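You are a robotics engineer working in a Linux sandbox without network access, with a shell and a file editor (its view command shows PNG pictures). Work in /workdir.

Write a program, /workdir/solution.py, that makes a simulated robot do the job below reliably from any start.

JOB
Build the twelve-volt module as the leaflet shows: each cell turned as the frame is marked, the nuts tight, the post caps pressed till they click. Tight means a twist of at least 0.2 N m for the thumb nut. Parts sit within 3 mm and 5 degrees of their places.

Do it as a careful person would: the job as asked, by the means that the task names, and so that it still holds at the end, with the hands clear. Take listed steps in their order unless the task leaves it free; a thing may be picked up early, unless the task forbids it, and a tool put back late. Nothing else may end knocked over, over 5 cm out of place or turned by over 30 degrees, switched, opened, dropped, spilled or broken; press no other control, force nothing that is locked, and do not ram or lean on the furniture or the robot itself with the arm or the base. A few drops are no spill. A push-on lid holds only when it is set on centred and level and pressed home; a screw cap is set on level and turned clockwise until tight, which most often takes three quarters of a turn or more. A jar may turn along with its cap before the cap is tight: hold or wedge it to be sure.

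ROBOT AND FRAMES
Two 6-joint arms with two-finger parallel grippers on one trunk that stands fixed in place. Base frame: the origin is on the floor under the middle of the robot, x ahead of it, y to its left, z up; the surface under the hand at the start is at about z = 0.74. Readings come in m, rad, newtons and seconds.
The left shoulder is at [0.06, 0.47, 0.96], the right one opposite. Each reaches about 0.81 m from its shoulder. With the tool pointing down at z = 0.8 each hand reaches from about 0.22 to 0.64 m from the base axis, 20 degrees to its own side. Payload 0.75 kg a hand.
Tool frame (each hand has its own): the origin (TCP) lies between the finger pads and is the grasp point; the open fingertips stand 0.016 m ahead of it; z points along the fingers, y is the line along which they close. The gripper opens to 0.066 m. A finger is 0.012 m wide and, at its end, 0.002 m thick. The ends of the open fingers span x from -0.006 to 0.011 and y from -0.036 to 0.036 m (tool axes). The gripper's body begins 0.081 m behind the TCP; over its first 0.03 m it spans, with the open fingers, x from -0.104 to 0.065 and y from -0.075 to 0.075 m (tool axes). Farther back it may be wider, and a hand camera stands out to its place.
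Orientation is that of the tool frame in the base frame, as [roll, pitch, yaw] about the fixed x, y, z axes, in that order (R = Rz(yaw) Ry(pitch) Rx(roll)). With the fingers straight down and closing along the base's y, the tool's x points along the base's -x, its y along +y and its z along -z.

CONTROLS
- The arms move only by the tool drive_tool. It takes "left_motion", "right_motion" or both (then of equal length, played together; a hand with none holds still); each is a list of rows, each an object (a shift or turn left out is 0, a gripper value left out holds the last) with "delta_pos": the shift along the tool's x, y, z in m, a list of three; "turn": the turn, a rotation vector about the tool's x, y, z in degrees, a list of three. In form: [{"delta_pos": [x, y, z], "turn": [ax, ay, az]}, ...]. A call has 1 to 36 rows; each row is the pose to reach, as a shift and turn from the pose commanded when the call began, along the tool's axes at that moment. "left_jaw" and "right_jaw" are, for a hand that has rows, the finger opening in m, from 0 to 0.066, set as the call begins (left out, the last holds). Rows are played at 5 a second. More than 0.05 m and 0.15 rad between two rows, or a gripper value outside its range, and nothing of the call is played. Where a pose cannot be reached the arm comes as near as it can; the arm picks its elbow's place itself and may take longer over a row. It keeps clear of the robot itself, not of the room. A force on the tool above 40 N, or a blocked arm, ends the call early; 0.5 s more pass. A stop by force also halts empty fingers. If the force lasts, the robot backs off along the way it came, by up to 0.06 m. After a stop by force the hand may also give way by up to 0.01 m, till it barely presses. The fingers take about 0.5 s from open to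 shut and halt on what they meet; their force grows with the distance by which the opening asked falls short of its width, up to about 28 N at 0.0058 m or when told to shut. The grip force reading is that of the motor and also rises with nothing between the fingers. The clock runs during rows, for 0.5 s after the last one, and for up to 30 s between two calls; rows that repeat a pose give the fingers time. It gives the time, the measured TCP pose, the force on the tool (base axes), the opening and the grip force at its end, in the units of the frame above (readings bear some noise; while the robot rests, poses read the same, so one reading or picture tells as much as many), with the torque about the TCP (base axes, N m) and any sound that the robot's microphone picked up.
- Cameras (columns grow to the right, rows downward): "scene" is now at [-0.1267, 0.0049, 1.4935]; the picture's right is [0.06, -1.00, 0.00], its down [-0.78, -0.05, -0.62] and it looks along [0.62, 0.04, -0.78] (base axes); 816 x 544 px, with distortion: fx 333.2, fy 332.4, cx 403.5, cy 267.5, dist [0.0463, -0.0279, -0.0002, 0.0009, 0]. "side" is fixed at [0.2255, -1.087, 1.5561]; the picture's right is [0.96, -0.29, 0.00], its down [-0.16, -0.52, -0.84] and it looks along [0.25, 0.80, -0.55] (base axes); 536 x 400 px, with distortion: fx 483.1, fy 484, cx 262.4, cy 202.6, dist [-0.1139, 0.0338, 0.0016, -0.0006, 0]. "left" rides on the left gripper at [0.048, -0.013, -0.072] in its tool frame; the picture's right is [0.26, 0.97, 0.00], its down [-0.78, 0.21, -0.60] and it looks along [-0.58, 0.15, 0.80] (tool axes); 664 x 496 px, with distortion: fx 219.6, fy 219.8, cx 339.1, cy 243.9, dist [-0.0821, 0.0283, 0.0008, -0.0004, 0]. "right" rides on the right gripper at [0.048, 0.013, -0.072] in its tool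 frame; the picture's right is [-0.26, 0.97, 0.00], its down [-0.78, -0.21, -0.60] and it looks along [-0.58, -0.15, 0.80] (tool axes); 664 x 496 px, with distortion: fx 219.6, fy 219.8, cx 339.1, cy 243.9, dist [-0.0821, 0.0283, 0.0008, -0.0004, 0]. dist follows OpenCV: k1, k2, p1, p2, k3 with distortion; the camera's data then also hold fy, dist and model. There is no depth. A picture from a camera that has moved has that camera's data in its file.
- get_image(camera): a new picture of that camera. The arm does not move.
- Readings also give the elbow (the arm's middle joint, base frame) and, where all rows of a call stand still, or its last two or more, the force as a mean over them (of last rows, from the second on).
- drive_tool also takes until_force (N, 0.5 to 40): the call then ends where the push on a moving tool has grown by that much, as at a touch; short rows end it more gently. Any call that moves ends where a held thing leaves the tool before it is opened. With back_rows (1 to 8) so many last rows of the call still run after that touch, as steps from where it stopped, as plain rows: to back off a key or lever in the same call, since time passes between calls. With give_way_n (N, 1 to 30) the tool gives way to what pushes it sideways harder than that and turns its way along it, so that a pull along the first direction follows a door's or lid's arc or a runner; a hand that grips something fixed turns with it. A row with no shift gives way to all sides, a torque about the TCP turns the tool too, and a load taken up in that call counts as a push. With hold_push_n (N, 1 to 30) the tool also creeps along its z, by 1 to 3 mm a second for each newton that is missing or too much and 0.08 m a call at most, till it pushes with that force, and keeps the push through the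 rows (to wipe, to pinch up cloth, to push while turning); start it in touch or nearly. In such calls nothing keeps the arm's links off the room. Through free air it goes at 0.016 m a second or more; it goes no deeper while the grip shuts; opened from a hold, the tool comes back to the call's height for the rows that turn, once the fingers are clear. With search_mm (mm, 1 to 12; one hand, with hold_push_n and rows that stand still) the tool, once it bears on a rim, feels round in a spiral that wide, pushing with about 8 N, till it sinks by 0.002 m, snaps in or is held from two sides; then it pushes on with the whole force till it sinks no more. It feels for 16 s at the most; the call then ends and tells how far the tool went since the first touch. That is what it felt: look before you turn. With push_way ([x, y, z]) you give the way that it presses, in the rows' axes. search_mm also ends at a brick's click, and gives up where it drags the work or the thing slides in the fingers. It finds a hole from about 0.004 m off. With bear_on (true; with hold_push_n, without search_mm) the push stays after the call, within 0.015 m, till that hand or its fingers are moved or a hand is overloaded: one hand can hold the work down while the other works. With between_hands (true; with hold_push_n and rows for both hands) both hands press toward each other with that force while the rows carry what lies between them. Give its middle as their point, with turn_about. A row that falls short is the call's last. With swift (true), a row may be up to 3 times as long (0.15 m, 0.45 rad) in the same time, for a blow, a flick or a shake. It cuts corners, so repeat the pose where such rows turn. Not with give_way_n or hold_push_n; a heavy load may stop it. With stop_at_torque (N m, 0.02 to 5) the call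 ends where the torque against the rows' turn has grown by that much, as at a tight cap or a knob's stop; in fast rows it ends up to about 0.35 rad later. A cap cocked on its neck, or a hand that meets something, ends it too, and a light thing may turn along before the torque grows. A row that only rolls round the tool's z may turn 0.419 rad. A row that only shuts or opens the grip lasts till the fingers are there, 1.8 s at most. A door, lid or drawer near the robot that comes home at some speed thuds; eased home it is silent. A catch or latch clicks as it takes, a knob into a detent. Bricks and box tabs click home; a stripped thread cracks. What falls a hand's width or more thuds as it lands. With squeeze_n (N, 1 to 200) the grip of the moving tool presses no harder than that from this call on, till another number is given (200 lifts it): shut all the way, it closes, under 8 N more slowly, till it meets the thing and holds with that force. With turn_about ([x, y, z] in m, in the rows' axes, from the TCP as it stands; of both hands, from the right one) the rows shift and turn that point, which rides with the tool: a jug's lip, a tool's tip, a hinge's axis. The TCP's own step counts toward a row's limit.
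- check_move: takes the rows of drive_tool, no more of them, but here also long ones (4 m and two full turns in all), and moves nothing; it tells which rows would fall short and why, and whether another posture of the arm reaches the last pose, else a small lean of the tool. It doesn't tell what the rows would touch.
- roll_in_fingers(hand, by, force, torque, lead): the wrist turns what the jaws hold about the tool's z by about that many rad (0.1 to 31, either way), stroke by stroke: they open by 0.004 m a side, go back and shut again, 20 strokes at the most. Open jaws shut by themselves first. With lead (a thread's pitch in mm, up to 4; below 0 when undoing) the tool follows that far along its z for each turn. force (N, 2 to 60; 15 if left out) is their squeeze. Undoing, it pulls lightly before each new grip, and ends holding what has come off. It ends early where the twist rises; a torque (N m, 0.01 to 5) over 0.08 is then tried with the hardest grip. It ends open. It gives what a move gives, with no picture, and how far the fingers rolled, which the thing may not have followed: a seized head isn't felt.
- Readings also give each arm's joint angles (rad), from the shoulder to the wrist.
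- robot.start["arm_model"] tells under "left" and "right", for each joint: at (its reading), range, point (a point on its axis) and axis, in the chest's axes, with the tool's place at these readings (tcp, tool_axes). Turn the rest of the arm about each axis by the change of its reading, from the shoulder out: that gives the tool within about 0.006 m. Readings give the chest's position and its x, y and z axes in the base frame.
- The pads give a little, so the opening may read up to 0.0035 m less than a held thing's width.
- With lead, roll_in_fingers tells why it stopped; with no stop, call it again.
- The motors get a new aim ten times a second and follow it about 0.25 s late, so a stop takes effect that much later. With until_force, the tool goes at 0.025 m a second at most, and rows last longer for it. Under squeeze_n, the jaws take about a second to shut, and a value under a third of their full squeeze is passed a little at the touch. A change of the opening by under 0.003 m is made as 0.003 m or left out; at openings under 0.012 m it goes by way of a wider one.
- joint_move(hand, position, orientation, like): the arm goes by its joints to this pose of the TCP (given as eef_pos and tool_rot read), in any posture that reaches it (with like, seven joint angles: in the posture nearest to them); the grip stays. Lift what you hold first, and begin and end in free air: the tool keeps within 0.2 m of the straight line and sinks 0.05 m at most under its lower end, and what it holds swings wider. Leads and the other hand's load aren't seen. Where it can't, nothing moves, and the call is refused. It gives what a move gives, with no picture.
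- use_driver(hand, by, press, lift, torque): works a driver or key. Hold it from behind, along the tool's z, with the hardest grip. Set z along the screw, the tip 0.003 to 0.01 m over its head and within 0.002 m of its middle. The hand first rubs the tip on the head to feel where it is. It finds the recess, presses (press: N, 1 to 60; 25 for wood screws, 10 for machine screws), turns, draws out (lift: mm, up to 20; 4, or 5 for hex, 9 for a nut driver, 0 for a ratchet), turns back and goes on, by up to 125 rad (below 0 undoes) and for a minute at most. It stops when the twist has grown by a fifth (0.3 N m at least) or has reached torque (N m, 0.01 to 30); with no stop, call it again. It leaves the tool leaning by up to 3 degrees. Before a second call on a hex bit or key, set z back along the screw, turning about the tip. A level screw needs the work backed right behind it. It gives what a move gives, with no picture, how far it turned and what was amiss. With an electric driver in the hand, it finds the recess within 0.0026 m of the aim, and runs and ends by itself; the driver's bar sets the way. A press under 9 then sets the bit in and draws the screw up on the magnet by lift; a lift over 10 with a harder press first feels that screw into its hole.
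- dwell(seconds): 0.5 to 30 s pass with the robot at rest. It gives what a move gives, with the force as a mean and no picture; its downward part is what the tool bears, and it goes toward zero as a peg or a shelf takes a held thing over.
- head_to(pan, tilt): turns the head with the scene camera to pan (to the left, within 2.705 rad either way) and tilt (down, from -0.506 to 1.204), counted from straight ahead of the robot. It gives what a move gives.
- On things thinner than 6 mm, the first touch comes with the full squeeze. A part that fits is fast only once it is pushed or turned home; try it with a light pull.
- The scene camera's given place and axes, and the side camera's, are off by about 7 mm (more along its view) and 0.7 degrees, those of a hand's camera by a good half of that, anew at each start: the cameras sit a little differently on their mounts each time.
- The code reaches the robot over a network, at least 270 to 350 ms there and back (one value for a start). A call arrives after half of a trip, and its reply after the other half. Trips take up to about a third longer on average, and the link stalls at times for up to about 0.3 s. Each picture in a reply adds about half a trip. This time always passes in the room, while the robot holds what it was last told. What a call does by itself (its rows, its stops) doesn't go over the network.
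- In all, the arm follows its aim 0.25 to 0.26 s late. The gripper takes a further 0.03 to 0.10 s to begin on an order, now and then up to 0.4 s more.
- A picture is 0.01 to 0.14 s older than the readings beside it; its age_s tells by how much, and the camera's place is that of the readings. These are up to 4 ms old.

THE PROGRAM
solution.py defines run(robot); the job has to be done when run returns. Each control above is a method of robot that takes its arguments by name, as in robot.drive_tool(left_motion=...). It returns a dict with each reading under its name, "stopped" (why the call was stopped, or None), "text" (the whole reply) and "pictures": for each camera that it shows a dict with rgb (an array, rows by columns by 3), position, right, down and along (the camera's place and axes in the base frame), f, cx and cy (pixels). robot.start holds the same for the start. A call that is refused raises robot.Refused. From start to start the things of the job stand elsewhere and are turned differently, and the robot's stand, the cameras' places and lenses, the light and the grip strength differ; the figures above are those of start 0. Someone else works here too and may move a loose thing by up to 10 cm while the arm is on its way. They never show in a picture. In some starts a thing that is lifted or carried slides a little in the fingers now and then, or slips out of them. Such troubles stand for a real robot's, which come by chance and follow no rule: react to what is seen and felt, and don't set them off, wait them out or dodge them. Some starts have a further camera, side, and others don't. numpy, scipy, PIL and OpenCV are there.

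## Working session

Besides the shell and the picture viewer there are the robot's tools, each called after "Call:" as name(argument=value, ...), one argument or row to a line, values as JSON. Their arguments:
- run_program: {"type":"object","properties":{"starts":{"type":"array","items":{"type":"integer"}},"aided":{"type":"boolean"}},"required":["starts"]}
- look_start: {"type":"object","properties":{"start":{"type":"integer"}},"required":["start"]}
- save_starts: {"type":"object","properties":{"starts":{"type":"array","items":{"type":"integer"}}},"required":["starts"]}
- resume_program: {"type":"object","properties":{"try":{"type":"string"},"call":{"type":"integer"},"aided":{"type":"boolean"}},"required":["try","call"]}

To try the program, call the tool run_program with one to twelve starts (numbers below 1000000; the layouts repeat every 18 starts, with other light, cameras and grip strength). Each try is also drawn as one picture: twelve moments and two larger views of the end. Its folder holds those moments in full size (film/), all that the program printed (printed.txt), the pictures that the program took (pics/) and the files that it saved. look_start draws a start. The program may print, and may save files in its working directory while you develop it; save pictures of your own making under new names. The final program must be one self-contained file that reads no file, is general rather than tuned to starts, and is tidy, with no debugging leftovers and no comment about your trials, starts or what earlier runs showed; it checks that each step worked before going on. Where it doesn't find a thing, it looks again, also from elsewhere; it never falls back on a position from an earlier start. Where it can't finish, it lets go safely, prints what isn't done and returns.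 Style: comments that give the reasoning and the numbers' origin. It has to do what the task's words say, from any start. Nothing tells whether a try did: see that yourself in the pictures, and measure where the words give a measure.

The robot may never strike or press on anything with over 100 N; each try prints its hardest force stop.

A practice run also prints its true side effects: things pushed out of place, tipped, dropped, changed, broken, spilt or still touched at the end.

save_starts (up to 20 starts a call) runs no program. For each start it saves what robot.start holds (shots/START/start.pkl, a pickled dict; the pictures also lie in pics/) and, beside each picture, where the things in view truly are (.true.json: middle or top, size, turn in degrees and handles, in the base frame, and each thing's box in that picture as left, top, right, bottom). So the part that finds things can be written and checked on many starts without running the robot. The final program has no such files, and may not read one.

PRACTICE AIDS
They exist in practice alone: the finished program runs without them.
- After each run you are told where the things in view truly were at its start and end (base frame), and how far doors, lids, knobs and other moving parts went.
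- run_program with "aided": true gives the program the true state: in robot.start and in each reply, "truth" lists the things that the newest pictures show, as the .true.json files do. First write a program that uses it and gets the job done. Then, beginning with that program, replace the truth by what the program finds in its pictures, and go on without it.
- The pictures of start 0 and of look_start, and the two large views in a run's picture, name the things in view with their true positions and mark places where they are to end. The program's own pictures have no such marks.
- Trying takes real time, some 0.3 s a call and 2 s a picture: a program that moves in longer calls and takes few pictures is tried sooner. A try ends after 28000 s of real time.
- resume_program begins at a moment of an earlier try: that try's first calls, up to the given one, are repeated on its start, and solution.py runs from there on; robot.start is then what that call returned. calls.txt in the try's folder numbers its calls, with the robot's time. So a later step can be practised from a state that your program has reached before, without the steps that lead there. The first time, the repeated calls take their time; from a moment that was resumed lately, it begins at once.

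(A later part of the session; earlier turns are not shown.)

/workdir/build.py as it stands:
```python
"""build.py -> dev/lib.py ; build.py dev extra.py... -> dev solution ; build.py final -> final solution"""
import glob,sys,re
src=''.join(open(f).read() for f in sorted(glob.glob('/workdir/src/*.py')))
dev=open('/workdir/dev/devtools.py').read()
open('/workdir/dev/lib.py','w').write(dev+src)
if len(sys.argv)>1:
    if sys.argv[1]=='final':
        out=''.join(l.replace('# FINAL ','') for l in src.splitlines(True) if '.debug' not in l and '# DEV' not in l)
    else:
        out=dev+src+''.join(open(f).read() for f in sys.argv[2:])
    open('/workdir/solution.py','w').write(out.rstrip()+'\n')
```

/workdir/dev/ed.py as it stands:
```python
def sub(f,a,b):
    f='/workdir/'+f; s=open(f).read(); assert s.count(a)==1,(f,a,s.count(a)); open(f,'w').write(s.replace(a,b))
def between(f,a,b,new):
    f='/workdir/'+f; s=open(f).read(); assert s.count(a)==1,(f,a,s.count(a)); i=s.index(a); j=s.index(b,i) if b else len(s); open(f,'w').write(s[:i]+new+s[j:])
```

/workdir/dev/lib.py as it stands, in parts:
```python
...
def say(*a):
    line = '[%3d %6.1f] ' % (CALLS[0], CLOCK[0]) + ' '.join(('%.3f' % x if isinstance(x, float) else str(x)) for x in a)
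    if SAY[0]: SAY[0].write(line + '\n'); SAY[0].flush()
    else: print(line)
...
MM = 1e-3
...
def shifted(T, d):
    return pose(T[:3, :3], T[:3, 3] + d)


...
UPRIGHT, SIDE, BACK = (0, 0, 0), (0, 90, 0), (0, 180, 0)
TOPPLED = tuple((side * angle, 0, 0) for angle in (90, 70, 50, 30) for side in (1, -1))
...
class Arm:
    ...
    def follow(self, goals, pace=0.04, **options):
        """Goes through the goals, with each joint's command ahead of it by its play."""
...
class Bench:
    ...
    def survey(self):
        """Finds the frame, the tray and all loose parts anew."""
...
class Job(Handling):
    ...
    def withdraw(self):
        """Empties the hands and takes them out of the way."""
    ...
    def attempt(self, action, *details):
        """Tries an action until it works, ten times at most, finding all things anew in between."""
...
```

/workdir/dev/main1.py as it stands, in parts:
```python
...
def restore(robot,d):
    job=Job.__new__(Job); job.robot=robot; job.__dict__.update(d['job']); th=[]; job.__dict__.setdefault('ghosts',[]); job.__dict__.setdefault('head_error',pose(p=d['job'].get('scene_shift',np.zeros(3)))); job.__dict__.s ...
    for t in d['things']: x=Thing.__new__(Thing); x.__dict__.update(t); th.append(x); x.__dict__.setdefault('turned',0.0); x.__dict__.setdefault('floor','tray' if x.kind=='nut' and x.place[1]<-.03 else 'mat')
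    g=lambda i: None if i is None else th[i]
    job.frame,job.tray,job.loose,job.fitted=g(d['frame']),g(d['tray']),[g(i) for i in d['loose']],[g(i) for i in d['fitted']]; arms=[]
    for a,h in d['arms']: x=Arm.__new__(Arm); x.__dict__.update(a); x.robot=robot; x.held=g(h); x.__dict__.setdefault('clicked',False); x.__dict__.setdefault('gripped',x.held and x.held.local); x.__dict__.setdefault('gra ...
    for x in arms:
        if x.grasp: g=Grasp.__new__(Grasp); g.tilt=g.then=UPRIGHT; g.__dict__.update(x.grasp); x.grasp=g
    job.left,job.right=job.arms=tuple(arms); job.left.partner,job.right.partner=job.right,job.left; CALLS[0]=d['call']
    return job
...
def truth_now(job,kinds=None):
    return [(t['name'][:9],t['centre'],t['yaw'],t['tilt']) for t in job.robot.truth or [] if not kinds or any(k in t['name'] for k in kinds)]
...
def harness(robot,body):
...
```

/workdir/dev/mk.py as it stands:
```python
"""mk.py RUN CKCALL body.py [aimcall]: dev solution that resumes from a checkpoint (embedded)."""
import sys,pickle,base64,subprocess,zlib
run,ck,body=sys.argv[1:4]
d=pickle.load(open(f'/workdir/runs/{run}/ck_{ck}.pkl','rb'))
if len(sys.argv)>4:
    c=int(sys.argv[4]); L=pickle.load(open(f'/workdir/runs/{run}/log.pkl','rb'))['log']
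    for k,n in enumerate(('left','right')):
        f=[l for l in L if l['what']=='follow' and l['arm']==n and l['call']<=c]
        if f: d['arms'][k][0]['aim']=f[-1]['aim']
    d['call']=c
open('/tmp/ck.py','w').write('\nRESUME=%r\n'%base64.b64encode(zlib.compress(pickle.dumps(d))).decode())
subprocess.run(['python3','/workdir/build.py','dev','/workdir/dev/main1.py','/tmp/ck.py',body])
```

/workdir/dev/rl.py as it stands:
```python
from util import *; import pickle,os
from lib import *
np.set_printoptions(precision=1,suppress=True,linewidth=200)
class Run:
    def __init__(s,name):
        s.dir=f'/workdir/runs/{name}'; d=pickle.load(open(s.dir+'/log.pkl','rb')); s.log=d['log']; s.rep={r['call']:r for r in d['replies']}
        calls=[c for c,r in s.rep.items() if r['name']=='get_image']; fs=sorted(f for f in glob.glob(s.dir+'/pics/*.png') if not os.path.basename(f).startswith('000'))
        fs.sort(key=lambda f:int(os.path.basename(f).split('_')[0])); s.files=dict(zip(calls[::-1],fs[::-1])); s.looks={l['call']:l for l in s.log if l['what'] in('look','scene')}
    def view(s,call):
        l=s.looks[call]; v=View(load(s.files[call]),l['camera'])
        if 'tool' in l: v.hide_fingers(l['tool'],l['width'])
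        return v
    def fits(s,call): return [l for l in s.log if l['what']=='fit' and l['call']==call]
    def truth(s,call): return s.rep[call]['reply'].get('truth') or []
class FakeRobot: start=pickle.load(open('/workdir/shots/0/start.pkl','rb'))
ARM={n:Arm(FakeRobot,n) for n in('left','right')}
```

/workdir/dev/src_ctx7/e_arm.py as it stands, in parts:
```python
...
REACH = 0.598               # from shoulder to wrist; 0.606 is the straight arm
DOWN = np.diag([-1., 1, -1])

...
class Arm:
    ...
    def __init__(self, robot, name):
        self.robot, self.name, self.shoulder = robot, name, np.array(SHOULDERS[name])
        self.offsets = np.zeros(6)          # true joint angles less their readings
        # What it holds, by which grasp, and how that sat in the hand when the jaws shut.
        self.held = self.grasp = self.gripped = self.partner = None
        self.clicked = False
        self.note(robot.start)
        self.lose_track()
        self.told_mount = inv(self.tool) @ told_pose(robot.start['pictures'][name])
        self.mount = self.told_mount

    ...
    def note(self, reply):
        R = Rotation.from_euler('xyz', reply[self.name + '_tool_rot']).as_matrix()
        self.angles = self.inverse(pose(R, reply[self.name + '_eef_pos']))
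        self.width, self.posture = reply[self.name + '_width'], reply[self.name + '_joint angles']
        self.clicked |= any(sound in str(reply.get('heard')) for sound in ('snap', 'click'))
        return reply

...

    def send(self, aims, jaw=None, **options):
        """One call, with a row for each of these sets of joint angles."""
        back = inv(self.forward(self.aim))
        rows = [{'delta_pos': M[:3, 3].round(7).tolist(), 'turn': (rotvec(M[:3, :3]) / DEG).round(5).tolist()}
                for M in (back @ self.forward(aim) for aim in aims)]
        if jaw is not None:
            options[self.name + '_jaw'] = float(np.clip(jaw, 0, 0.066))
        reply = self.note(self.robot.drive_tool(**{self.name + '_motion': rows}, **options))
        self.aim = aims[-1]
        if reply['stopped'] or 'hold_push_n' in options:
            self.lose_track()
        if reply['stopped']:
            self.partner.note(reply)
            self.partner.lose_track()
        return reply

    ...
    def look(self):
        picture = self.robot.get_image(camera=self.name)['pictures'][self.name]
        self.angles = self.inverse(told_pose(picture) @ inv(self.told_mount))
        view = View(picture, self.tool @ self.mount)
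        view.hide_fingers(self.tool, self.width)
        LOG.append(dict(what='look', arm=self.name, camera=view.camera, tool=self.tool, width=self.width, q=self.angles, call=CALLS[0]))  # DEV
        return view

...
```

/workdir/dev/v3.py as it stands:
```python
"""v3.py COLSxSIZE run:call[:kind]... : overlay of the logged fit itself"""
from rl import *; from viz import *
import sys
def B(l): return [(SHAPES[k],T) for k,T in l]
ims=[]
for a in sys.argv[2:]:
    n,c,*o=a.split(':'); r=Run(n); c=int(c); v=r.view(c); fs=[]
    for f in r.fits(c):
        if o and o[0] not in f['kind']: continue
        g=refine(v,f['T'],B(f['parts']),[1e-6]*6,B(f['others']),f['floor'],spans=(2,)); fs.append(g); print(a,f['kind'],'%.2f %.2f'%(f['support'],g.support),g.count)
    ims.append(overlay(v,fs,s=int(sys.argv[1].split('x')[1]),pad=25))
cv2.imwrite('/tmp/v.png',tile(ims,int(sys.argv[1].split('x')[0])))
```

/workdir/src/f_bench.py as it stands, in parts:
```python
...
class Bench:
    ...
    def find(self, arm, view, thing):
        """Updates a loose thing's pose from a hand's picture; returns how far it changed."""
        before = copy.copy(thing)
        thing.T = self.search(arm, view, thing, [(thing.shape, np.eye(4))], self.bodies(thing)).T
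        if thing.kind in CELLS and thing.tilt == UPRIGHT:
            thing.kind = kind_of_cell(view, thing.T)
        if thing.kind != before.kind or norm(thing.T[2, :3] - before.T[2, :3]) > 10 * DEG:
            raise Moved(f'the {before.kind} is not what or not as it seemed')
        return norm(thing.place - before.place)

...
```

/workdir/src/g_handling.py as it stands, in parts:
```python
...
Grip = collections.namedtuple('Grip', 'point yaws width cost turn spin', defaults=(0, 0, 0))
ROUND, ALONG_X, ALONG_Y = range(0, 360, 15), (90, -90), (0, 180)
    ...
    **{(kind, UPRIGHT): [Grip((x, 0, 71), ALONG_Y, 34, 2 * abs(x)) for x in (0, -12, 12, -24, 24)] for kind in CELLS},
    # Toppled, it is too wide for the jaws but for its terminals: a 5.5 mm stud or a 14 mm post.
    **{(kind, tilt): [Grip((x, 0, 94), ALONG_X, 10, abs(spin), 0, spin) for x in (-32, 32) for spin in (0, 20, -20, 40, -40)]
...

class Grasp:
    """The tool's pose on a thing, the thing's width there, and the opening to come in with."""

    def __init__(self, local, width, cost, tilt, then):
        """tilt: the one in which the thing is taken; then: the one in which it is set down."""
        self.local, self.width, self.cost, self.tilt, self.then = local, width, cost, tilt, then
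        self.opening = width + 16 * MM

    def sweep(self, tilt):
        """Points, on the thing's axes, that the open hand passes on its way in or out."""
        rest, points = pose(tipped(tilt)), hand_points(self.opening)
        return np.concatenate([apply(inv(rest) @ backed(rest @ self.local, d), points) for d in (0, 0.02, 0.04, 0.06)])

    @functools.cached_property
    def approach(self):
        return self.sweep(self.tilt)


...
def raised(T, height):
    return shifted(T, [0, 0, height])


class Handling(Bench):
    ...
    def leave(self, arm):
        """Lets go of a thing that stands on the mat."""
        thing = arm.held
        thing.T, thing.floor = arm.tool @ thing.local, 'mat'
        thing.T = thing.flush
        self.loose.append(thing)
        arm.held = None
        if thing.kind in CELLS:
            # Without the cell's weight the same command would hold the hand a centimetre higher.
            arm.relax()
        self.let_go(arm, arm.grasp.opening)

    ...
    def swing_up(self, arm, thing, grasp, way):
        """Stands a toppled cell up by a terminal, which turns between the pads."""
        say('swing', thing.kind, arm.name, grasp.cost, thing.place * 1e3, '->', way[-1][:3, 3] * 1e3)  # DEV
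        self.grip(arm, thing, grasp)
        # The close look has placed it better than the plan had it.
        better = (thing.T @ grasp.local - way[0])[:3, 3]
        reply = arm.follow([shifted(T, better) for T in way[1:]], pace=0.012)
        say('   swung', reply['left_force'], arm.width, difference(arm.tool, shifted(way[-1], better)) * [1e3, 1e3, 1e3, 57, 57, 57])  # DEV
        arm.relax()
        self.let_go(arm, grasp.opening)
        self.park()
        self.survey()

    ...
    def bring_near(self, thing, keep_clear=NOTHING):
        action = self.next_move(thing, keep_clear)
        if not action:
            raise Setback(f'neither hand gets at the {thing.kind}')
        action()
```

```bash
cd /workdir/runs/027_start25; cut -c1-320 say.txt | grep -v "   seen"
```

```text
[154  321.4] truth [('red-post ', [0.408, 0.239, 0.802], -98.0, 0), ('two-stud ', [0.554, 0.406, 0.757], -94.0, 90), ('two-stud ', [0.401, 0.194, 0.799], 82.0, 0), ('black-pos', [0.552, 0.271, 0.757], 101.0, 90)]
[154  321.4] fallen [('cell', array([566.74, 448.53, 757.15]), (90, 0, 0), np.float64(-3.6757069913225595)), ('black-post cell', array([564.54, 318.56, 757.15]), (-90, 0, 0), np.float64(176.10598576965037))]
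[154  321.4] swing cell left 10 [566.74 448.53 757.15] -> [599.7  462.44 846.15]
[156  337.2]    direct cell 0.828 128 [ 1.51 -1.01 -0.02 -0.91 -0.1  -0.23]
[158  339.5]    direct cell 0.794 107 [-0.46  0.25  0.33 -0.03 -0.12  0.06]
[158  339.5]    spot 0.030 0.536 0.794 107 (90, 0, 0) [-0.48  0.27  0.32]
[158  339.5]    spot 0.030 0.058 0.101 99 (-90, 0, 0) [  9.88 -51.66  -0.32]
[158  339.5]    spot 0.030 0.089 0.144 97 (-30, 0, 0) [  8.46 -14.4   -3.1 ]
[158  339.5]    spot 0.030 0.536 0.794 107 (90, 0, 0) [-0.47  0.26  0.33]
[158  339.5]    spot 0.030 0.111 0.184 98 (30, 0, 0) [  8.24 -12.07  -3.24]
[158  339.5]    spot 0.030 0.177 0.279 61 (-90, 0, 0) [ 4.57 -6.91  1.78]
[158  339.5]    spot 0.030 0.155 0.231 121 (70, 0, 0) [-1.52 -1.43  2.05]
[158  339.5]    spot 0.030 0.133 0.198 116 (-70, 0, 0) [-2.95 -9.02  4.95]
[159  343.2]    at grasp cell [-0.06 -0.36  0.55 -0.25  0.13 -0.27]
[160  344.6]    shut 0.005 23.400
[161  350.0]    swung [-14.7, 0.2, 4.0] 0.005 [ 0.89 -0.38  2.94  0.17 -0.28 -0.26]
[167  360.1] truth [('red-post ', [0.408, 0.239, 0.802], -98.0, 0), ('two-stud ', [0.557, 0.478, 0.79], 90.0, 0), ('two-stud ', [0.401, 0.194, 0.799], 82.0, 0), ('black-pos', [0.552, 0.271, 0.757], 101.0, 90)]
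[167  360.1] fallen [('black-post cell', array([564.48, 318.56, 757.15]), (-90, 0, 0), np.float64(176.09217555299938))]
[167  360.1] swing black-post cell left 30 [564.48 318.56 757.15] -> [597.16 332.31 846.15]
[169  372.3]    direct black-post cell 0.908 141 [ 0.75 -1.62 -0.34 -0.9  -0.41 -0.24]
[171  374.6]    direct black-post cell 0.918 98 [-0.41  0.36  0.2   0.06 -0.01  0.06]
[172  376.7]    at grasp black-post cell [-0.69 -0.93  0.78 -0.29  0.07  0.14]
[173  378.2]    shut 0.013 23.100
[174  383.3]    swung [-16.1, 1.8, 5.3] 0.013 [-0.3  -7.32  6.61 -0.47 -0.76 -0.72]
[180  395.4] truth [('red-post ', [0.408, 0.239, 0.802], -98.0, 0), ('two-stud ', [0.557, 0.478, 0.79], 90.0, 0), ('two-stud ', [0.401, 0.194, 0.799], 82.0, 0), ('black-pos', [0.55, 0.353, 0.793], -81.0, 0)]
[180  395.4] fallen []
```

```bash
cd /workdir/dev; python3 - <<'E'
from ed import *
A='src/e_arm.py'
sub(A,"        self.clicked = False\n        self.note(robot.start)","        self.clicked, self.squeeze = False, FULL_SQUEEZE\n        self.note(robot.start)")
sub(A,"DOWN = np.diag","FULL_SQUEEZE = 200          # the value of squeeze_n that lifts its limit\nDOWN = np.diag")
sub(A,'''    def send(self, aims, jaw=None, **options):
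        """One call, with a row for each of these sets of joint angles."""''','''    def send(self, aims, jaw=None, squeeze=FULL_SQUEEZE, **options):
        """One call, with a row for each of these sets of joint angles."""''')
sub(A,"""        reply = self.note(self.robot.drive_tool(**{self.name + '_motion': rows}, **options))
        self.aim = aims[-1]
""","""        if squeeze != self.squeeze:
            options['squeeze_n'] = squeeze
        reply = self.note(self.robot.drive_tool(**{self.name + '_motion': rows}, **options))
        self.aim, self.squeeze = aims[-1], squeeze
""")
sub('dev/main1.py',"x.__dict__.setdefault('clicked',False);","x.__dict__.setdefault('clicked',False); x.__dict__.setdefault('squeeze',200);")
sub('src/g_handling.py',"for T in way[1:]], pace=0.012)\n        say('   swung'","for T in way[1:]], pace=0.012, squeeze=SQ[0])\n        job_probe(self)\n        say('   swung'")
E
cat > b1.py <<'E'
SQ=[200]
def job_probe(job):
    job.left.look(); say('release',truth_now(job,['cell']))
def body(job):
    job.withdraw(); job.survey()
    for k in range(3):
        T=[t for t in job.loose if t.tilt!=UPRIGHT]
        if not T: break
        try: job.bring_near(T[0])
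        except Setback as e: say('SETBACK',repr(e))
def run(robot): harness(robot,body)
E
python3 mk.py 025_start25 147 /workdir/dev/b1.py
```

```text
(no output)
```

Call:
resume_program(
  try="025_start25",
  call=147,
  aided=true,
)

```text
start 25: the program ran to its end; ended at 396 s after 35 calls; force stops 0; side effects: none; picture: runs/028_start25/film.png
truly, at the start (base frame, m): module frame middle [0.532, 0.033, 0.762], turned -96.0 degrees; red-post cell middle [0.672, 0.207, 0.793], turned -109.0 degrees; two-stud cell middle [0.689, 0.304, 0.79], turned 96.0 degrees; two-stud cell middle [0.542, 0.277, 0.79], turned -84.0 degrees; black-post cell middle [0.568, 0.367, 0.793], turned -116.0 degrees; sleeved copper link middle [0.682, -0.339, 0.747], turned -55.0 degrees; sleeved copper link middle [0.467, -0.378, 0.747], turned -105.0 degrees; sleeved copper link middle [0.622, -0.318, 0.747], turned -82.0 degrees; thumb nut middle [0.476, -0.163, 0.753], turned -86.0 degrees; thumb nut middle [0.48, -0.212, 0.753], turned -86.0 degrees; thumb nut middle [0.483, -0.262, 0.753], turned -86.0 degrees; thumb nut middle [0.528, -0.159, 0.753], turned -86.0 degrees; thumb nut middle [0.531, -0.209, 0.753], turned -86.0 degrees; thumb nut middle [0.535, -0.259, 0.753], turned -86.0 degrees; red post cap middle [0.383, 0.06, 0.753], turned -109.0 degrees; black post cap middle [0.397, -0.014, 0.753], turned -88.0 degrees
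truly, at the end (base frame, m): module frame middle [0.39, 0.172, 0.762], turned -98.0 degrees; red-post cell middle [0.408, 0.239, 0.802], turned -98.0 degrees; two-stud cell middle [0.558, 0.477, 0.79], turned 89.0 degrees; two-stud cell middle [0.401, 0.194, 0.799], turned 82.0 degrees; black-post cell middle [0.55, 0.353, 0.793], turned -81.0 degrees; sleeved copper link middle [0.682, -0.339, 0.747], turned -55.0 degrees; sleeved copper link middle [0.467, -0.378, 0.747], turned -105.0 degrees; sleeved copper link middle [0.622, -0.318, 0.747], turned -82.0 degrees; thumb nut middle [0.476, -0.163, 0.753], turned -86.0 degrees; thumb nut middle [0.48, -0.212, 0.753], turned -86.0 degrees; thumb nut middle [0.483, -0.262, 0.753], turned -86.0 degrees; thumb nut middle [0.528, -0.159, 0.753], turned -86.0 degrees; thumb nut middle [0.531, -0.209, 0.753], turned -86.0 degrees; thumb nut middle [0.535, -0.259, 0.753], turned -86.0 degrees; red post cap middle [0.329, 0.545, 0.753], turned -49.0 degrees; black post cap middle [0.33, 0.485, 0.753], turned 2.0 degrees
ended well at 395.3 182
```

```bash
cd /workdir/runs/028_start25; grep -E "release|swung|SETB" say.txt | cut -c1-320; cd ../../dev; sed -i 's/SQ=\[200\]/SQ=[9]/' b1.py; python3 mk.py 025_start25 147 /workdir/dev/b1.py
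```

```text
[162  347.9] release [('red-post ', [0.408, 0.239, 0.802], -98.0, 0), ('two-stud ', [0.558, 0.472, 0.791], 89.0, 5), ('two-stud ', [0.401, 0.194, 0.799], 82.0, 0), ('black-pos', [0.552, 0.271, 0.757], 101.0, 90)]
[162  347.9]    swung [-16.3, 0.1, 4.8] 0.005 [ 1.11  0.39  3.64 -0.05 -0.64 -0.01]
[176  382.6] release [('red-post ', [0.408, 0.239, 0.802], -98.0, 0), ('two-stud ', [0.558, 0.477, 0.79], 89.0, 0), ('two-stud ', [0.401, 0.194, 0.799], 82.0, 0), ('black-pos', [0.553, 0.336, 0.797], -81.0, 18)]
[176  382.6]    swung [-16.8, 1.4, 4.0] 0.013 [-0.48 -7.14  6.37 -0.57 -0.77 -0.64]
```

Call:
resume_program(
  try="025_start25",
  call=147,
  aided=true,
)

```text
start 25: the program ran to its end; ended at 429 s after 50 calls; force stops 0; side effects: none; picture: runs/029_start25/film.png
truly, at the start (base frame, m): module frame middle [0.532, 0.033, 0.762], turned -96.0 degrees; red-post cell middle [0.672, 0.207, 0.793], turned -109.0 degrees; two-stud cell middle [0.689, 0.304, 0.79], turned 96.0 degrees; two-stud cell middle [0.542, 0.277, 0.79], turned -84.0 degrees; black-post cell middle [0.568, 0.367, 0.793], turned -116.0 degrees; sleeved copper link middle [0.682, -0.339, 0.747], turned -55.0 degrees; sleeved copper link middle [0.467, -0.378, 0.747], turned -105.0 degrees; sleeved copper link middle [0.622, -0.318, 0.747], turned -82.0 degrees; thumb nut middle [0.476, -0.163, 0.753], turned -86.0 degrees; thumb nut middle [0.48, -0.212, 0.753], turned -86.0 degrees; thumb nut middle [0.483, -0.262, 0.753], turned -86.0 degrees; thumb nut middle [0.528, -0.159, 0.753], turned -86.0 degrees; thumb nut middle [0.531, -0.209, 0.753], turned -86.0 degrees; thumb nut middle [0.535, -0.259, 0.753], turned -86.0 degrees; red post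 cap middle [0.383, 0.06, 0.753], turned -109.0 degrees; black post cap middle [0.397, -0.014, 0.753], turned -88.0 degrees
truly, at the end (base frame, m): module frame middle [0.39, 0.172, 0.762], turned -98.0 degrees; red-post cell middle [0.408, 0.239, 0.802], turned -98.0 degrees; two-stud cell middle [0.557, 0.472, 0.79], turned 92.0 degrees; two-stud cell middle [0.401, 0.194, 0.799], turned 82.0 degrees; black-post cell middle [0.549, 0.358, 0.793], turned -86.0 degrees; sleeved copper link middle [0.682, -0.339, 0.747], turned -55.0 degrees; sleeved copper link middle [0.467, -0.378, 0.747], turned -105.0 degrees; sleeved copper link middle [0.622, -0.318, 0.747], turned -82.0 degrees; thumb nut middle [0.476, -0.163, 0.753], turned -86.0 degrees; thumb nut middle [0.48, -0.212, 0.753], turned -86.0 degrees; thumb nut middle [0.483, -0.262, 0.753], turned -86.0 degrees; thumb nut middle [0.528, -0.159, 0.753], turned -86.0 degrees; thumb nut middle [0.531, -0.209, 0.753], turned -86.0 degrees; thumb nut middle [0.535, -0.259, 0.753], turned -86.0 degrees; red post cap middle [0.329, 0.545, 0.753], turned -49.0 degrees; black post cap middle [0.33, 0.485, 0.753], turned 2.0 degrees
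ended well at 427.8 197
```

```bash
cd /workdir/runs/029_start25; grep -E "release|swung|SETB|STOP" say.txt | cut -c1-320
```

```text
[162  349.1] release [('red-post ', [0.408, 0.239, 0.802], -98.0, 0), ('two-stud ', [0.557, 0.471, 0.79], 92.0, 2), ('two-stud ', [0.401, 0.194, 0.799], 82.0, 0), ('black-pos', [0.552, 0.271, 0.757], 101.0, 90)]
[162  349.1]    swung [-13.5, 0.2, 0.4] 0.005 [-0.03 -0.35 -0.92 -0.17 -0.16 -0.07]
[175  382.3] STOPPED drive_tool stopped in row 10 (left hand): the held thing left the tool; the commanded pose is now the measured one
[176  382.3] release [('red-post ', [0.408, 0.239, 0.802], -98.0, 0), ('two-stud ', [0.557, 0.472, 0.79], 92.0, 0), ('two-stud ', [0.401, 0.194, 0.799], 82.0, 0), ('black-pos', [0.552, 0.289, 0.757], 106.0, 90)]
[176  382.3]    swung [1.6, -0.7, -1.1] 0.000 [ -7.41 -77.18 -17.98   6.52 -13.89  -5.87]
[191  417.7] release [('red-post ', [0.408, 0.239, 0.802], -98.0, 0), ('two-stud ', [0.557, 0.472, 0.79], 92.0, 0), ('two-stud ', [0.401, 0.194, 0.799], 82.0, 0), ('black-pos', [0.549, 0.358, 0.793], -86.0, 0)]
[191  417.7]    swung [11.3, -4.1, -2.4] 0.005 [-0.22 -0.89  0.65 -0.19 -0.24  0.01]
```

```bash
cd /workdir/dev; python3 - <<'E'
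from ed import *
G='src/g_handling.py'
sub(G,"""        reply = arm.follow([shifted(T, better) for T in way[1:]], pace=0.012, squeeze=SQ[0])
        job_probe(self)
""","""        # Pressed down a little at the end, its foot comes flat against the pads' friction.
        reply = arm.follow([shifted(T, better) for T in way[1:] + [raised(way[-1], -5 * MM)]], pace=0.012)
""")
between(G,"    # Toppled, it is too wide","}\n\n\nclass Grasp",'''    # Toppled, it is too wide for the jaws but for its terminals. A 5.5 mm stud turns between
    # the pads more easily than a 14 mm post.
    **{(kind, tilt): [Grip((x, 0, 94), ALONG_X, 10, abs(spin) + 80 * kind.startswith(colour), 0, spin)
                      for colour, x in (('red', 32), ('black', -32)) for spin in (0, 20, -20, 40, -40)]
       for kind in CELLS for tilt in TOPPLED},
''')
sub('src/f_bench.py',"if thing.kind in CELLS and thing.tilt == UPRIGHT:","if thing.kind in CELLS:")
E
grep -E "^\[3[0-9][0-9]" ../runs/024_start10/say.txt | grep -v seen | cut -c1-200 | sed -n 1,50p; python3 - <<'E'
from rl import *
r=Run('024_start10')
for c in (334,346,348):
    if c in r.rep: print(c,[(t['name'][:9],t['centre'],t['yaw'],t['tilt']) for t in r.truth(c) if 'link' in t['name'] or 'frame' in t['name']])
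print([c for c in r.looks if 320<c<360])
E
```

```text
[307  626.9] carry link right 25 [ 672.37 -410.11  740.  ] -> [320. -20. 740.]
[309  636.5]    direct link 0.981 108 [-0.18  0.08 -0.16 -0.03 -0.36 -0.54]
[311  638.8]    direct link 0.991 108 [-0.44  0.35  0.13 -0.18 -0.13 -0.1 ]
[312  640.9]    at grasp link [ 1.1   0.62  2.05 -0.11 -0.1   0.01]
[313  642.4]    shut 0.015 32.900
[315  649.5]    held link 0.951 61 [-1.01 -0.03  0.83  0.2   1.83  0.09]
[316  651.5]    set down link [ 1.39  1.4   0.27  0.18 -0.11 -0.03]
[318  654.9] take link [321.39 -18.6  740.  ]
[321  665.2]    direct link 0.914 105 [ 0.18 -1.11  0.43  0.08 -0.09  0.06]
[323  667.5]    direct link 0.933 105 [ 0.    0.41 -0.66 -0.08  0.   -0.03]
[325  671.1]    at grasp link [-0.17 -0.31  0.24 -0.17 -0.01 -0.03]
[326  672.6]    shut 0.018 32.900
[327  675.2] STOPPED drive_tool stopped in row 8 (left hand): the held thing left the tool; the commanded pose is now the measured one
[327  675.2] TEXT drive_tool heard: thud | stopped in row 8 (left hand): the held thing left the tool; the commanded pose is now the measured one
[327  675.2] SETBACK Setback('the left arm stopped: stopped in row 8 (left hand): the held thing left the tool; the commanded pose is now the measured one')
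[327  675.2] CHECKPOINT setback 6
[336  691.6] carry link left 20 [515.61 232.94 740.  ] -> [320. 400. 740.]
[338  698.9]    direct link 0.000 103 [-0.58  1.74 -0.1   0.    0.   -0.05]
[338  698.9] CHECKPOINT setback 6
[344  708.2] take link [313.32  12.26 740.  ]
[346  717.6]    direct link 0.410 105 [-1.77 -0.5   4.91 -0.61 -0.2  -0.11]
[346  717.6]    spot 0.030 0.592 0.724 105 [-11.11  -6.49   8.25  -0.53   0.14  -0.46]
[346  717.6]    spot 0.030 0.326 0.419 105 [-1.72 -0.46  5.03 -0.6  -0.21 -0.12]
[346  717.6]    spot 0.030 0.194 0.336 107 [ 9.91  7.34 -0.38 -0.43  0.58 -0.46]
[346  717.6]    spot 0.030 0.368 0.505 103 [-16.78 -10.69  -0.6   -0.04  -0.77   0.11]
[348  720.0]    direct link 0.714 105 [-0.01  0.71  1.18  0.22 -0.17  0.06]
[349  722.1]    at grasp link [ 0.29  0.1   0.21  0.09 -0.12  0.2 ]
[350  723.6]    shut 0.018 33.400
[352  727.3]    direct frame 0.697 485 [ 0.42 -1.63 -0.56 -0.03 -0.    0.37]
[352  727.3]    held link 0.725 80 [ 1.25  0.09 -1.44 -0.05 -0.08 -0.04]
[352  727.3]    focus 0.814 220 [-0.21  0.65  0.41]
[352  727.3]    line up [-0.97 -0.91 25.31  0.04  0.03 -0.94]
[354  729.7]    direct frame 0.688 401 [ 0.47  0.12 -0.53  0.45 -0.06 -0.31]
[354  729.7]    held link 0.671 79 [ 0.67 -0.41 -1.7   0.22  1.61 -0.37]
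[354  729.7]    focus 0.768 194 [0.   0.85 0.66]
[354  729.7]    line up [0.36 0.28 0.4  1.28 0.16 0.4 ]
[356  732.2]    direct frame 0.693 381 [ 0.18 -0.46 -0.27  0.26 -0.09 -0.33]
[356  732.2]    held link 0.696 79 [-0.38  0.22  1.2  -0.36 -1.32  0.13]
[356  732.2]    focus 0.734 199 [0.14 0.91 0.79]
[356  732.2]    line up [-0.35 -2.45 -2.51 -1.21  0.03 -0.28]
[358  734.8]    direct frame 0.707 417 [ 0.25  0.15 -0.17  0.35  0.08 -0.36]
[358  734.8]    held link 0.692 78 [ 0.29 -0.17 -0.88  0.2   1.11 -0.11]
[358  734.8]    focus 0.758 194 [0.1  0.88 0.7 ]
[358  734.8]    line up [ 0.02 -0.07  1.35  1.17 -0.07 -0.09]
[358  734.8] CHECKPOINT lined 6
[359  737.7]    in 9.292 [2.7, -1.9, 11.0] 0.018
[360  739.3]    down 6.613 [-2.1, 2.9, 20.7] 0.018
[361  739.3]    held link 0.726 73 [ 0.47 -0.09 -3.41 -0.21 -7.04 -0.24]
[361  739.3]    seated link [1.23 0.99 9.88] 7.060
[361  739.3] SETBACK Moved('the link does not go down on its seat')
334 [('module fr', [0.383, 0.169, 0.762], -100.0, 0), ('sleeved c', [0.299, 0.01, 0.747], 33.0, 180), ('sleeved c', [0.36, 0.173, 0.842], -100.0, 0), ('sleeved c', [0.431, 0.207, 0.842], 80.0, 0)]
346 [('module fr', [0.383, 0.169, 0.762], -100.0, 0), ('sleeved c', [0.299, 0.01, 0.747], 33.0, 180), ('sleeved c', [0.36, 0.173, 0.842], -100.0, 0), ('sleeved c', [0.431, 0.207, 0.842], 80.0, 0)]
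348 [('module fr', [0.383, 0.169, 0.762], -100.0, 0), ('sleeved c', [0.299, 0.01, 0.747], 33.0, 180), ('sleeved c', [0.36, 0.173, 0.842], -100.0, 0), ('sleeved c', [0.431, 0.207, 0.842], 80.0, 0)]
[321, 323, 336, 338, 344, 346, 348, 352, 354, 356, 358]
```

```bash
cd /workdir/dev; cat > b2.py <<'E'
def body(job):
    job.withdraw(); job.survey(); say('truth',truth_now(job,['link']))
    job.attempt(job.step,len(job.fitted))
def run(robot): harness(robot,body)
E
python3 mk.py 024_start10 327 /workdir/dev/b2.py
```

```text
(no output)
```

Call:
resume_program(
  try="024_start10",
  call=327,
  aided=true,
)

```text
start 10: the program ran to its end; ended at 944 s after 98 calls; force stops 1, the hardest at 40 N; side effects: none; picture: runs/030_start10/film.png
truly, at the start (base frame, m): module frame middle [0.539, -0.091, 0.762], turned -93.0 degrees; red-post cell middle [0.629, 0.061, 0.793], turned -92.0 degrees; two-stud cell middle [0.646, 0.172, 0.79], turned 77.0 degrees; two-stud cell middle [0.52, 0.291, 0.79], turned -89.0 degrees; black-post cell middle [0.579, 0.37, 0.793], turned -103.0 degrees; sleeved copper link middle [0.719, -0.481, 0.747], turned -104.0 degrees; sleeved copper link middle [0.71, -0.342, 0.747], turned -63.0 degrees; sleeved copper link middle [0.446, -0.429, 0.747], turned -110.0 degrees; thumb nut middle [0.566, -0.278, 0.753], turned -90.0 degrees; thumb nut middle [0.566, -0.328, 0.753], turned -90.0 degrees; thumb nut middle [0.567, -0.378, 0.753], turned -90.0 degrees; thumb nut middle [0.618, -0.278, 0.753], turned -90.0 degrees; thumb nut middle [0.618, -0.328, 0.753], turned -90.0 degrees; thumb nut middle [0.619, -0.378, 0.753], turned -90.0 degrees; red post cap middle [0.376, -0.154, 0.753], turned -93.0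 degrees; black post cap middle [0.364, -0.073, 0.753], turned -119.0 degrees
truly, at the end (base frame, m): module frame middle [0.383, 0.169, 0.762], turned -100.0 degrees; red-post cell middle [0.402, 0.236, 0.802], turned -100.0 degrees; two-stud cell middle [0.386, 0.146, 0.799], turned -100.0 degrees; two-stud cell middle [0.394, 0.19, 0.799], turned 80.0 degrees; black-post cell middle [0.378, 0.099, 0.802], turned 80.0 degrees; sleeved copper link middle [0.299, 0.01, 0.747], turned 33.0 degrees; sleeved copper link middle [0.36, 0.173, 0.842], turned -100.0 degrees; sleeved copper link middle [0.431, 0.207, 0.842], turned 80.0 degrees; thumb nut middle [0.566, -0.278, 0.753], turned -90.0 degrees; thumb nut middle [0.566, -0.328, 0.753], turned -90.0 degrees; thumb nut middle [0.567, -0.378, 0.753], turned -90.0 degrees; thumb nut middle [0.618, -0.278, 0.753], turned -90.0 degrees; thumb nut middle [0.618, -0.328, 0.753], turned -90.0 degrees; thumb nut middle [0.619, -0.378, 0.753], turned -90.0 degrees; red post cap middle [0.321, 0.479, 0.753], turned 87.0 degrees; black post cap middle [0.377, 0.483, 0.753], turned -10.0 degrees
FAILED Setback('the link is not what or not as it seemed') 943.0 425
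```

```bash
cd /workdir/runs/030_start10; grep -vE "seen (cell|nut|red|black|tray|frame)" say.txt | cut -c1-220 | head -90
```

```text
[336  691.4]    seen link 0.342 [515.58 233.08 740.  ] (0, 0, 0) True False
[336  691.4]    seen link 0.271 [313.22  11.98 740.  ] (0, 0, 0) True False
[336  691.4]    seen link 0.203 [513.3  220.05 740.  ] (0, 0, 0) False False
[336  691.4]    seen link 0.162 [294.69   0.37 740.  ] (0, 0, 0) True False
[336  691.4] truth [('sleeved c', [0.299, 0.01, 0.747], 33.0, 180), ('sleeved c', [0.36, 0.173, 0.842], -100.0, 0), ('sleeved c', [0.431, 0.207, 0.842], 80.0, 0)]
[336  691.4] carry link left 20 [515.58 233.08 740.  ] -> [320. 400. 740.]
[338  699.3]    direct link 0.000 94 [-0.99 -1.84  0.11  0.    0.01 -0.03]
[338  699.3]    spot 0.140 0.042 0.125 56 (0, 90, 0) [-143.81   39.81    9.48]
[338  699.3]    spot 0.140 0.069 0.205 44 (0, 90, 0) [-156.92   21.21   10.37]
[338  699.3] SETBACK Setback('the link is not to be seen')
[338  699.3] CHECKPOINT setback 6
[344  708.5]    seen link 0.353 [515.64 233.01 740.  ] (0, 0, 0) True True
[344  708.5]    seen link 0.263 [311.94  13.21 740.  ] (0, 0, 0) True False
[344  708.5]    seen link 0.199 [323.14  18.95 740.  ] (0, 0, 0) False False
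[344  708.5]    seen link 0.197 [293.19   1.08 740.  ] (0, 0, 0) False False
[344  708.5] carry link left 15 [311.94  13.21 740.  ] -> [320. 400. 740.]
[346  716.7]    direct link 0.537 95 [-1.98 -0.33  1.98 -0.96  1.92  8.07]
[346  716.7]    spot 0.030 0.152 0.205 112 (0, 90, 0) [ 0.62 -4.02  8.88]
[346  716.7]    spot 0.030 0.691 0.779 136 (0, 180, 0) [-9.46 -5.28 12.32]
[346  716.7]    spot 0.030 0.160 0.211 128 (0, 90, 0) [-22.47 -24.74   9.92]
[346  716.7]    spot 0.030 0.591 0.695 95 (0, 0, 0) [-8.89 -4.79  9.68]
[346  716.7]    spot 0.030 0.204 0.250 128 (0, 90, 0) [ 5.41  9.77 10.06]
[346  716.7]    spot 0.030 0.428 0.526 135 (0, 180, 0) [ 0.17  0.97 13.18]
[346  716.7]    spot 0.030 0.338 0.459 135 (0, 180, 0) [-17.42 -10.5   13.7 ]
[346  716.7] SETBACK Moved('the link is not what or not as it seemed')
[346  716.7] CHECKPOINT setback 6
[346  716.7] carry link left 80 [302.47   7.93 752.32] -> [340.   420.   771.01]
[348  723.9]    direct link 0.548 166 [ 0.15 -1.19  1.48 -0.09 -0.2  -0.52]
[348  723.9]    spot 0.030 0.117 0.165 133 (0, 90, 0) [-2.87 -9.02 -2.12]
[348  723.9]    spot 0.030 0.122 0.186 129 (0, 90, 0) [ 7.16  6.32 -3.  ]
[348  723.9]    spot 0.030 0.090 0.159 126 (0, 90, 0) [10.79 -1.57 -1.78]
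[348  723.9]    spot 0.030 0.335 0.548 166 (0, 180, 0) [ 0.15 -1.2   1.48]
[348  723.9]    spot 0.030 0.280 0.440 100 (0, 0, 0) [ 10.82   5.18 -11.56]
[348  723.9]    spot 0.030 0.202 0.344 96 (0, 0, 0) [27.52 16.06 -9.92]
[348  723.9]    spot 0.030 0.285 0.503 171 (0, 180, 0) [24.29 13.57  1.54]
[348  723.9]    spot 0.140 0.117 0.165 133 (0, 90, 0) [-2.87 -9.02 -2.12]
[348  723.9]    spot 0.140 0.122 0.186 129 (0, 90, 0) [ 7.16  6.32 -3.  ]
[348  723.9]    spot 0.140 0.090 0.159 126 (0, 90, 0) [10.79 -1.57 -1.78]
[348  723.9]    spot 0.140 0.335 0.548 166 (0, 180, 0) [ 0.15 -1.2   1.48]
[348  723.9]    spot 0.140 0.280 0.440 100 (0, 0, 0) [ 10.82   5.18 -11.56]
[348  723.9]    spot 0.140 0.202 0.344 96 (0, 0, 0) [27.52 16.06 -9.92]
[348  723.9]    spot 0.140 0.093 0.184 163 (0, 180, 0) [ 8.24 11.12  1.23]
[349  726.6] TEXT drive_tool left hand out of reach, approached as far as the arm can: row 1 (row 1: the arm would meet the robot's body; short by 0.023 m and 0.0 rad)
[350  726.6]    direct link 0.542 166 [-0.03 -0.02 -0.08  0.04  0.04 -0.05]
[350  726.6]    spot 0.030 0.122 0.177 130 (0, 90, 0) [-3.15 -7.55 -3.72]
[350  726.6]    spot 0.030 0.137 0.209 129 (0, 90, 0) [ 6.76  7.54 -4.24]
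[350  726.6]    spot 0.030 0.331 0.542 166 (0, 180, 0) [-0.03 -0.02 -0.08]
[350  726.6]    spot 0.030 0.067 0.123 122 (0, 90, 0) [ 7.07 -4.05 -4.4 ]
[350  726.6]    spot 0.030 0.286 0.450 100 (0, 0, 0) [ 10.52   6.33 -12.72]
[350  726.6]    spot 0.030 0.213 0.365 96 (0, 0, 0) [ 27.58  17.22 -11.65]
[350  726.6]    spot 0.030 0.130 0.281 160 (0, 180, 0) [-21.   -13.54   0.4 ]
[350  726.6]    spot 0.140 0.122 0.177 130 (0, 90, 0) [-3.15 -7.55 -3.72]
[350  726.6]    spot 0.140 0.137 0.209 129 (0, 90, 0) [ 6.76  7.54 -4.24]
[350  726.6]    spot 0.140 0.331 0.542 166 (0, 180, 0) [-0.03 -0.02 -0.08]
[350  726.6]    spot 0.140 0.067 0.123 122 (0, 90, 0) [ 7.07 -4.05 -4.4 ]
[350  726.6]    spot 0.140 0.286 0.450 100 (0, 0, 0) [ 10.52   6.33 -12.72]
[350  726.6]    spot 0.140 0.213 0.365 96 (0, 0, 0) [ 27.58  17.22 -11.65]
[350  726.6]    spot 0.140 0.292 0.518 170 (0, 180, 0) [24.26 14.81 -0.12]
[351  730.2] TEXT drive_tool left hand out of reach, approached as far as the arm can: row 5 (row 5: the arm would meet the robot's body; short by 0.018 m and 0.0 rad)
[355  740.6]    at grasp link [-24.69 -16.4   60.66   0.44   0.92   0.37]
[356  742.0]    shut 0.000 25.200
[358  745.6] TEXT drive_tool left hand out of reach, approached as far as the arm can: row 6 (row 6: the arm is stretched; short by 0.003 m and 0.0 rad)
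[358  745.6] SETBACK Setback('the jaws missed the link')
[358  745.6] CHECKPOINT setback 6
[359  747.3] TEXT drive_tool left hand out of reach, approached as far as the arm can: row 4 (row 4: the arm is stretched; short by 0.003 m and 0.0 rad)
[360  750.3] TEXT drive_tool left hand out of reach, approached as far as the arm can: row 11 (row 11: the arm is stretched; short by 0.003 m and 0.0 rad)
[361  753.4] TEXT drive_tool left hand out of reach, approached as far as the arm can: row 11 (row 11: the arm is stretched; short by 0.003 m and 0.0 rad)
[365  768.7]    seen link 0.368 [515.56 232.94 740.  ] (0, 0, 0) True True
[365  768.7]    seen link 0.267 [312.12  13.32 740.  ] (0, 0, 0) True False
[365  768.7]    seen link 0.234 [513.07 221.08 740.  ] (0, 0, 0) True True
[365  768.7]    seen link 0.121 [295.12   0.69 740.  ] (0, 0, 0) False False
[365  768.7] carry link left 15 [312.12  13.32 740.  ] -> [320. 400. 740.]
[367  777.0]    direct link 0.484 95 [-1.55 -0.01  1.   -0.91  1.77  8.46]
[367  777.0]    spot 0.030 0.159 0.211 114 (0, 90, 0) [ 0.18 -4.81  9.78]
[367  777.0]    spot 0.030 0.696 0.787 136 (0, 180, 0) [-9.65 -5.4  12.31]
[367  777.0]    spot 0.030 0.580 0.688 96 (0, 0, 0) [-9.1  -4.92  9.59]
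[367  777.0]    spot 0.030 0.190 0.242 132 (0, 90, 0) [ -8.75 -15.3   10.01]
[367  777.0]    spot 0.030 0.218 0.267 131 (0, 90, 0) [ 4.98  9.49 10.49]
[367  777.0]    spot 0.030 0.441 0.541 135 (0, 180, 0) [ 0.34  1.08 12.42]
[367  777.0]    spot 0.030 0.260 0.347 95 (0, 0, 0) [10.65  7.79  0.14]
[367  777.0] SETBACK Moved('the link is not what or not as it seemed')
[367  777.0] CHECKPOINT setback 6
[367  777.0] carry link left 80 [302.46   7.91 752.31] -> [340.   420.   771.01]
[369  784.1]    direct link 0.542 166 [ 0.32 -1.32  1.36 -0.05 -0.17 -0.43]
[369  784.1]    spot 0.030 0.123 0.179 134 (0, 90, 0) [-2.58 -9.05 -2.28]
[369  784.1]    spot 0.030 0.148 0.225 129 (0, 90, 0) [ 7.07  6.19 -2.95]
[369  784.1]    spot 0.030 0.116 0.203 123 (0, 90, 0) [10.21 -1.03 -0.51]
[369  784.1]    spot 0.030 0.331 0.542 166 (0, 180, 0) [ 0.31 -1.33  1.37]
[369  784.1]    spot 0.030 0.294 0.470 100 (0, 0, 0) [ 10.78   4.98 -11.29]
[369  784.1]    spot 0.030 0.207 0.354 96 (0, 0, 0) [27.84 15.94 -9.86]
```

```bash
cd /workdir/runs/030_start10; grep -vE "   (seen|spot) " say.txt | cut -c1-230 | sed -n 22,80p; cd ../../dev; python3 v3.py 3x4 030_start10:346 030_start10:348 030_start10:350
```

```text
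[361  753.4] TEXT drive_tool left hand out of reach, approached as far as the arm can: row 11 (row 11: the arm is stretched; short by 0.003 m and 0.0 rad)
[365  768.7] carry link left 15 [312.12  13.32 740.  ] -> [320. 400. 740.]
[367  777.0]    direct link 0.484 95 [-1.55 -0.01  1.   -0.91  1.77  8.46]
[367  777.0] SETBACK Moved('the link is not what or not as it seemed')
[367  777.0] CHECKPOINT setback 6
[367  777.0] carry link left 80 [302.46   7.91 752.31] -> [340.   420.   771.01]
[369  784.1]    direct link 0.542 166 [ 0.32 -1.32  1.36 -0.05 -0.17 -0.43]
[370  786.9] TEXT drive_tool left hand out of reach, approached as far as the arm can: row 1 (row 1: the arm would meet the robot's body; short by 0.022 m and 0.0 rad)
[371  786.9]    direct link 0.557 167 [-0.06 -0.07  0.13 -0.01 -0.02 -0.05]
[372  790.5] TEXT drive_tool left hand out of reach, approached as far as the arm can: row 5 (row 5: the arm would meet the robot's body; short by 0.018 m and 0.0 rad)
[376  800.3]    at grasp link [-27.12 -15.95  61.57   0.49   0.54   0.15]
[377  801.8]    shut 0.000 25.100
[379  805.4] TEXT drive_tool left hand out of reach, approached as far as the arm can: row 6 (row 6: the arm is stretched; short by 0.006 m and 0.0 rad)
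[379  805.4] SETBACK Setback('the jaws missed the link')
[379  805.4] CHECKPOINT setback 6
[380  808.3] TEXT drive_tool left hand out of reach, approached as far as the arm can: row 10 (row 10: the arm is stretched; short by 0.003 m and 0.0 rad)
[381  810.7] TEXT drive_tool left hand out of reach, approached as far as the arm can: row 8 (row 8: the arm is stretched; short by 0.004 m and 0.0 rad)
[382  814.2] TEXT drive_tool left hand out of reach, approached as far as the arm can: row 13 (row 13: the arm is stretched; short by 0.004 m and 0.0 rad)
[387  841.4] carry link left 15 [312.14  13.32 740.  ] -> [320. 400. 740.]
[389  849.5]    direct link 0.516 95 [-2.86 -0.83  2.8  -0.82  1.97  7.97]
[389  849.5] SETBACK Moved('the link is not what or not as it seemed')
[389  849.5] CHECKPOINT setback 6
[395  860.4] carry link left 15 [312.02  13.28 740.  ] -> [320. 400. 740.]
[397  868.4]    direct link 0.516 95 [-2.13 -0.54  1.79 -0.9   1.87  8.25]
[397  868.4] SETBACK Moved('the link is not what or not as it seemed')
[397  868.4] CHECKPOINT setback 6
[397  868.4] carry link left 80 [302.32   7.73 752.2 ] -> [340.   420.   771.01]
[399  875.4]    direct link 0.545 165 [ 0.08 -1.13  1.62 -0.03 -0.17 -0.48]
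[400  878.2] TEXT drive_tool left hand out of reach, approached as far as the arm can: row 1 (row 1: the arm would meet the robot's body; short by 0.004 m and 0.0 rad)
[401  878.2]    direct link 0.539 165 [ 0.04  0.14 -0.16 -0.01  0.02  0.02]
[402  881.7] TEXT drive_tool left hand out of reach, approached as far as the arm can: row 5 (row 5: the arm would meet the robot's body; short by 0.016 m and 0.0 rad)
[406  891.1]    at grasp link [-24.74 -15.73  69.44  -0.12   0.73   0.73]
[407  892.6]    shut 0.000 26.100
[409  895.9] TEXT drive_tool left hand out of reach, approached as far as the arm can: row 5 (row 5: the arm is stretched; short by 0.006 m and 0.0 rad)
[409  895.9] SETBACK Setback('the jaws missed the link')
[409  895.9] CHECKPOINT setback 6
[410  898.2] TEXT drive_tool left hand out of reach, approached as far as the arm can: row 7 (row 7: the arm is stretched; short by 0.003 m and 0.0 rad)
[411  901.1] TEXT drive_tool left hand out of reach, approached as far as the arm can: row 10 (row 10: the arm is stretched; short by 0.003 m and 0.0 rad)
[412  905.2] TEXT drive_tool left hand out of reach, approached as far as the arm can: row 16 (row 16: the arm is stretched; short by 0.004 m and 0.0 rad)
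[415  916.1] carry link left 15 [311.98  13.25 740.  ] -> [320. 400. 740.]
[417  924.1]    direct link 0.516 95 [-2.14 -0.35  1.75 -0.84  1.82  8.35]
[417  924.1] SETBACK Moved('the link is not what or not as it seemed')
[417  924.1] CHECKPOINT setback 6
[423  935.1] carry link left 15 [312.14  13.36 740.  ] -> [320. 400. 740.]
[425  943.0]    direct link 0.495 95 [-1.7  -0.23  0.96 -0.85  1.83  8.22]
[425  943.0] SETBACK Moved('the link is not what or not as it seemed')
[425  943.0] CHECKPOINT setback 6
[425  943.0] Traceback (most recent call last):
  File "solution.py", line 2274, in harness
    body(job); print('ended well at',CLOCK[0],CALLS[0])
    ~~~~^^^^^
  File "solution.py", line 2282, in body
    job.attempt(job.step,len(job.fitted))
    ~~~~~~~~~~~^^^^^^^^^^^^^^^^^^^^^^^^^^
  File "solution.py", line 2223, in attempt
    raise Setback(str(setback))
<run_path>.Setback: the link is not what or not as it seemed

030_start10:346 link 0.78 0.78 136
030_start10:348 link 0.55 0.55 166
030_start10:350 link 0.54 0.54 166
```

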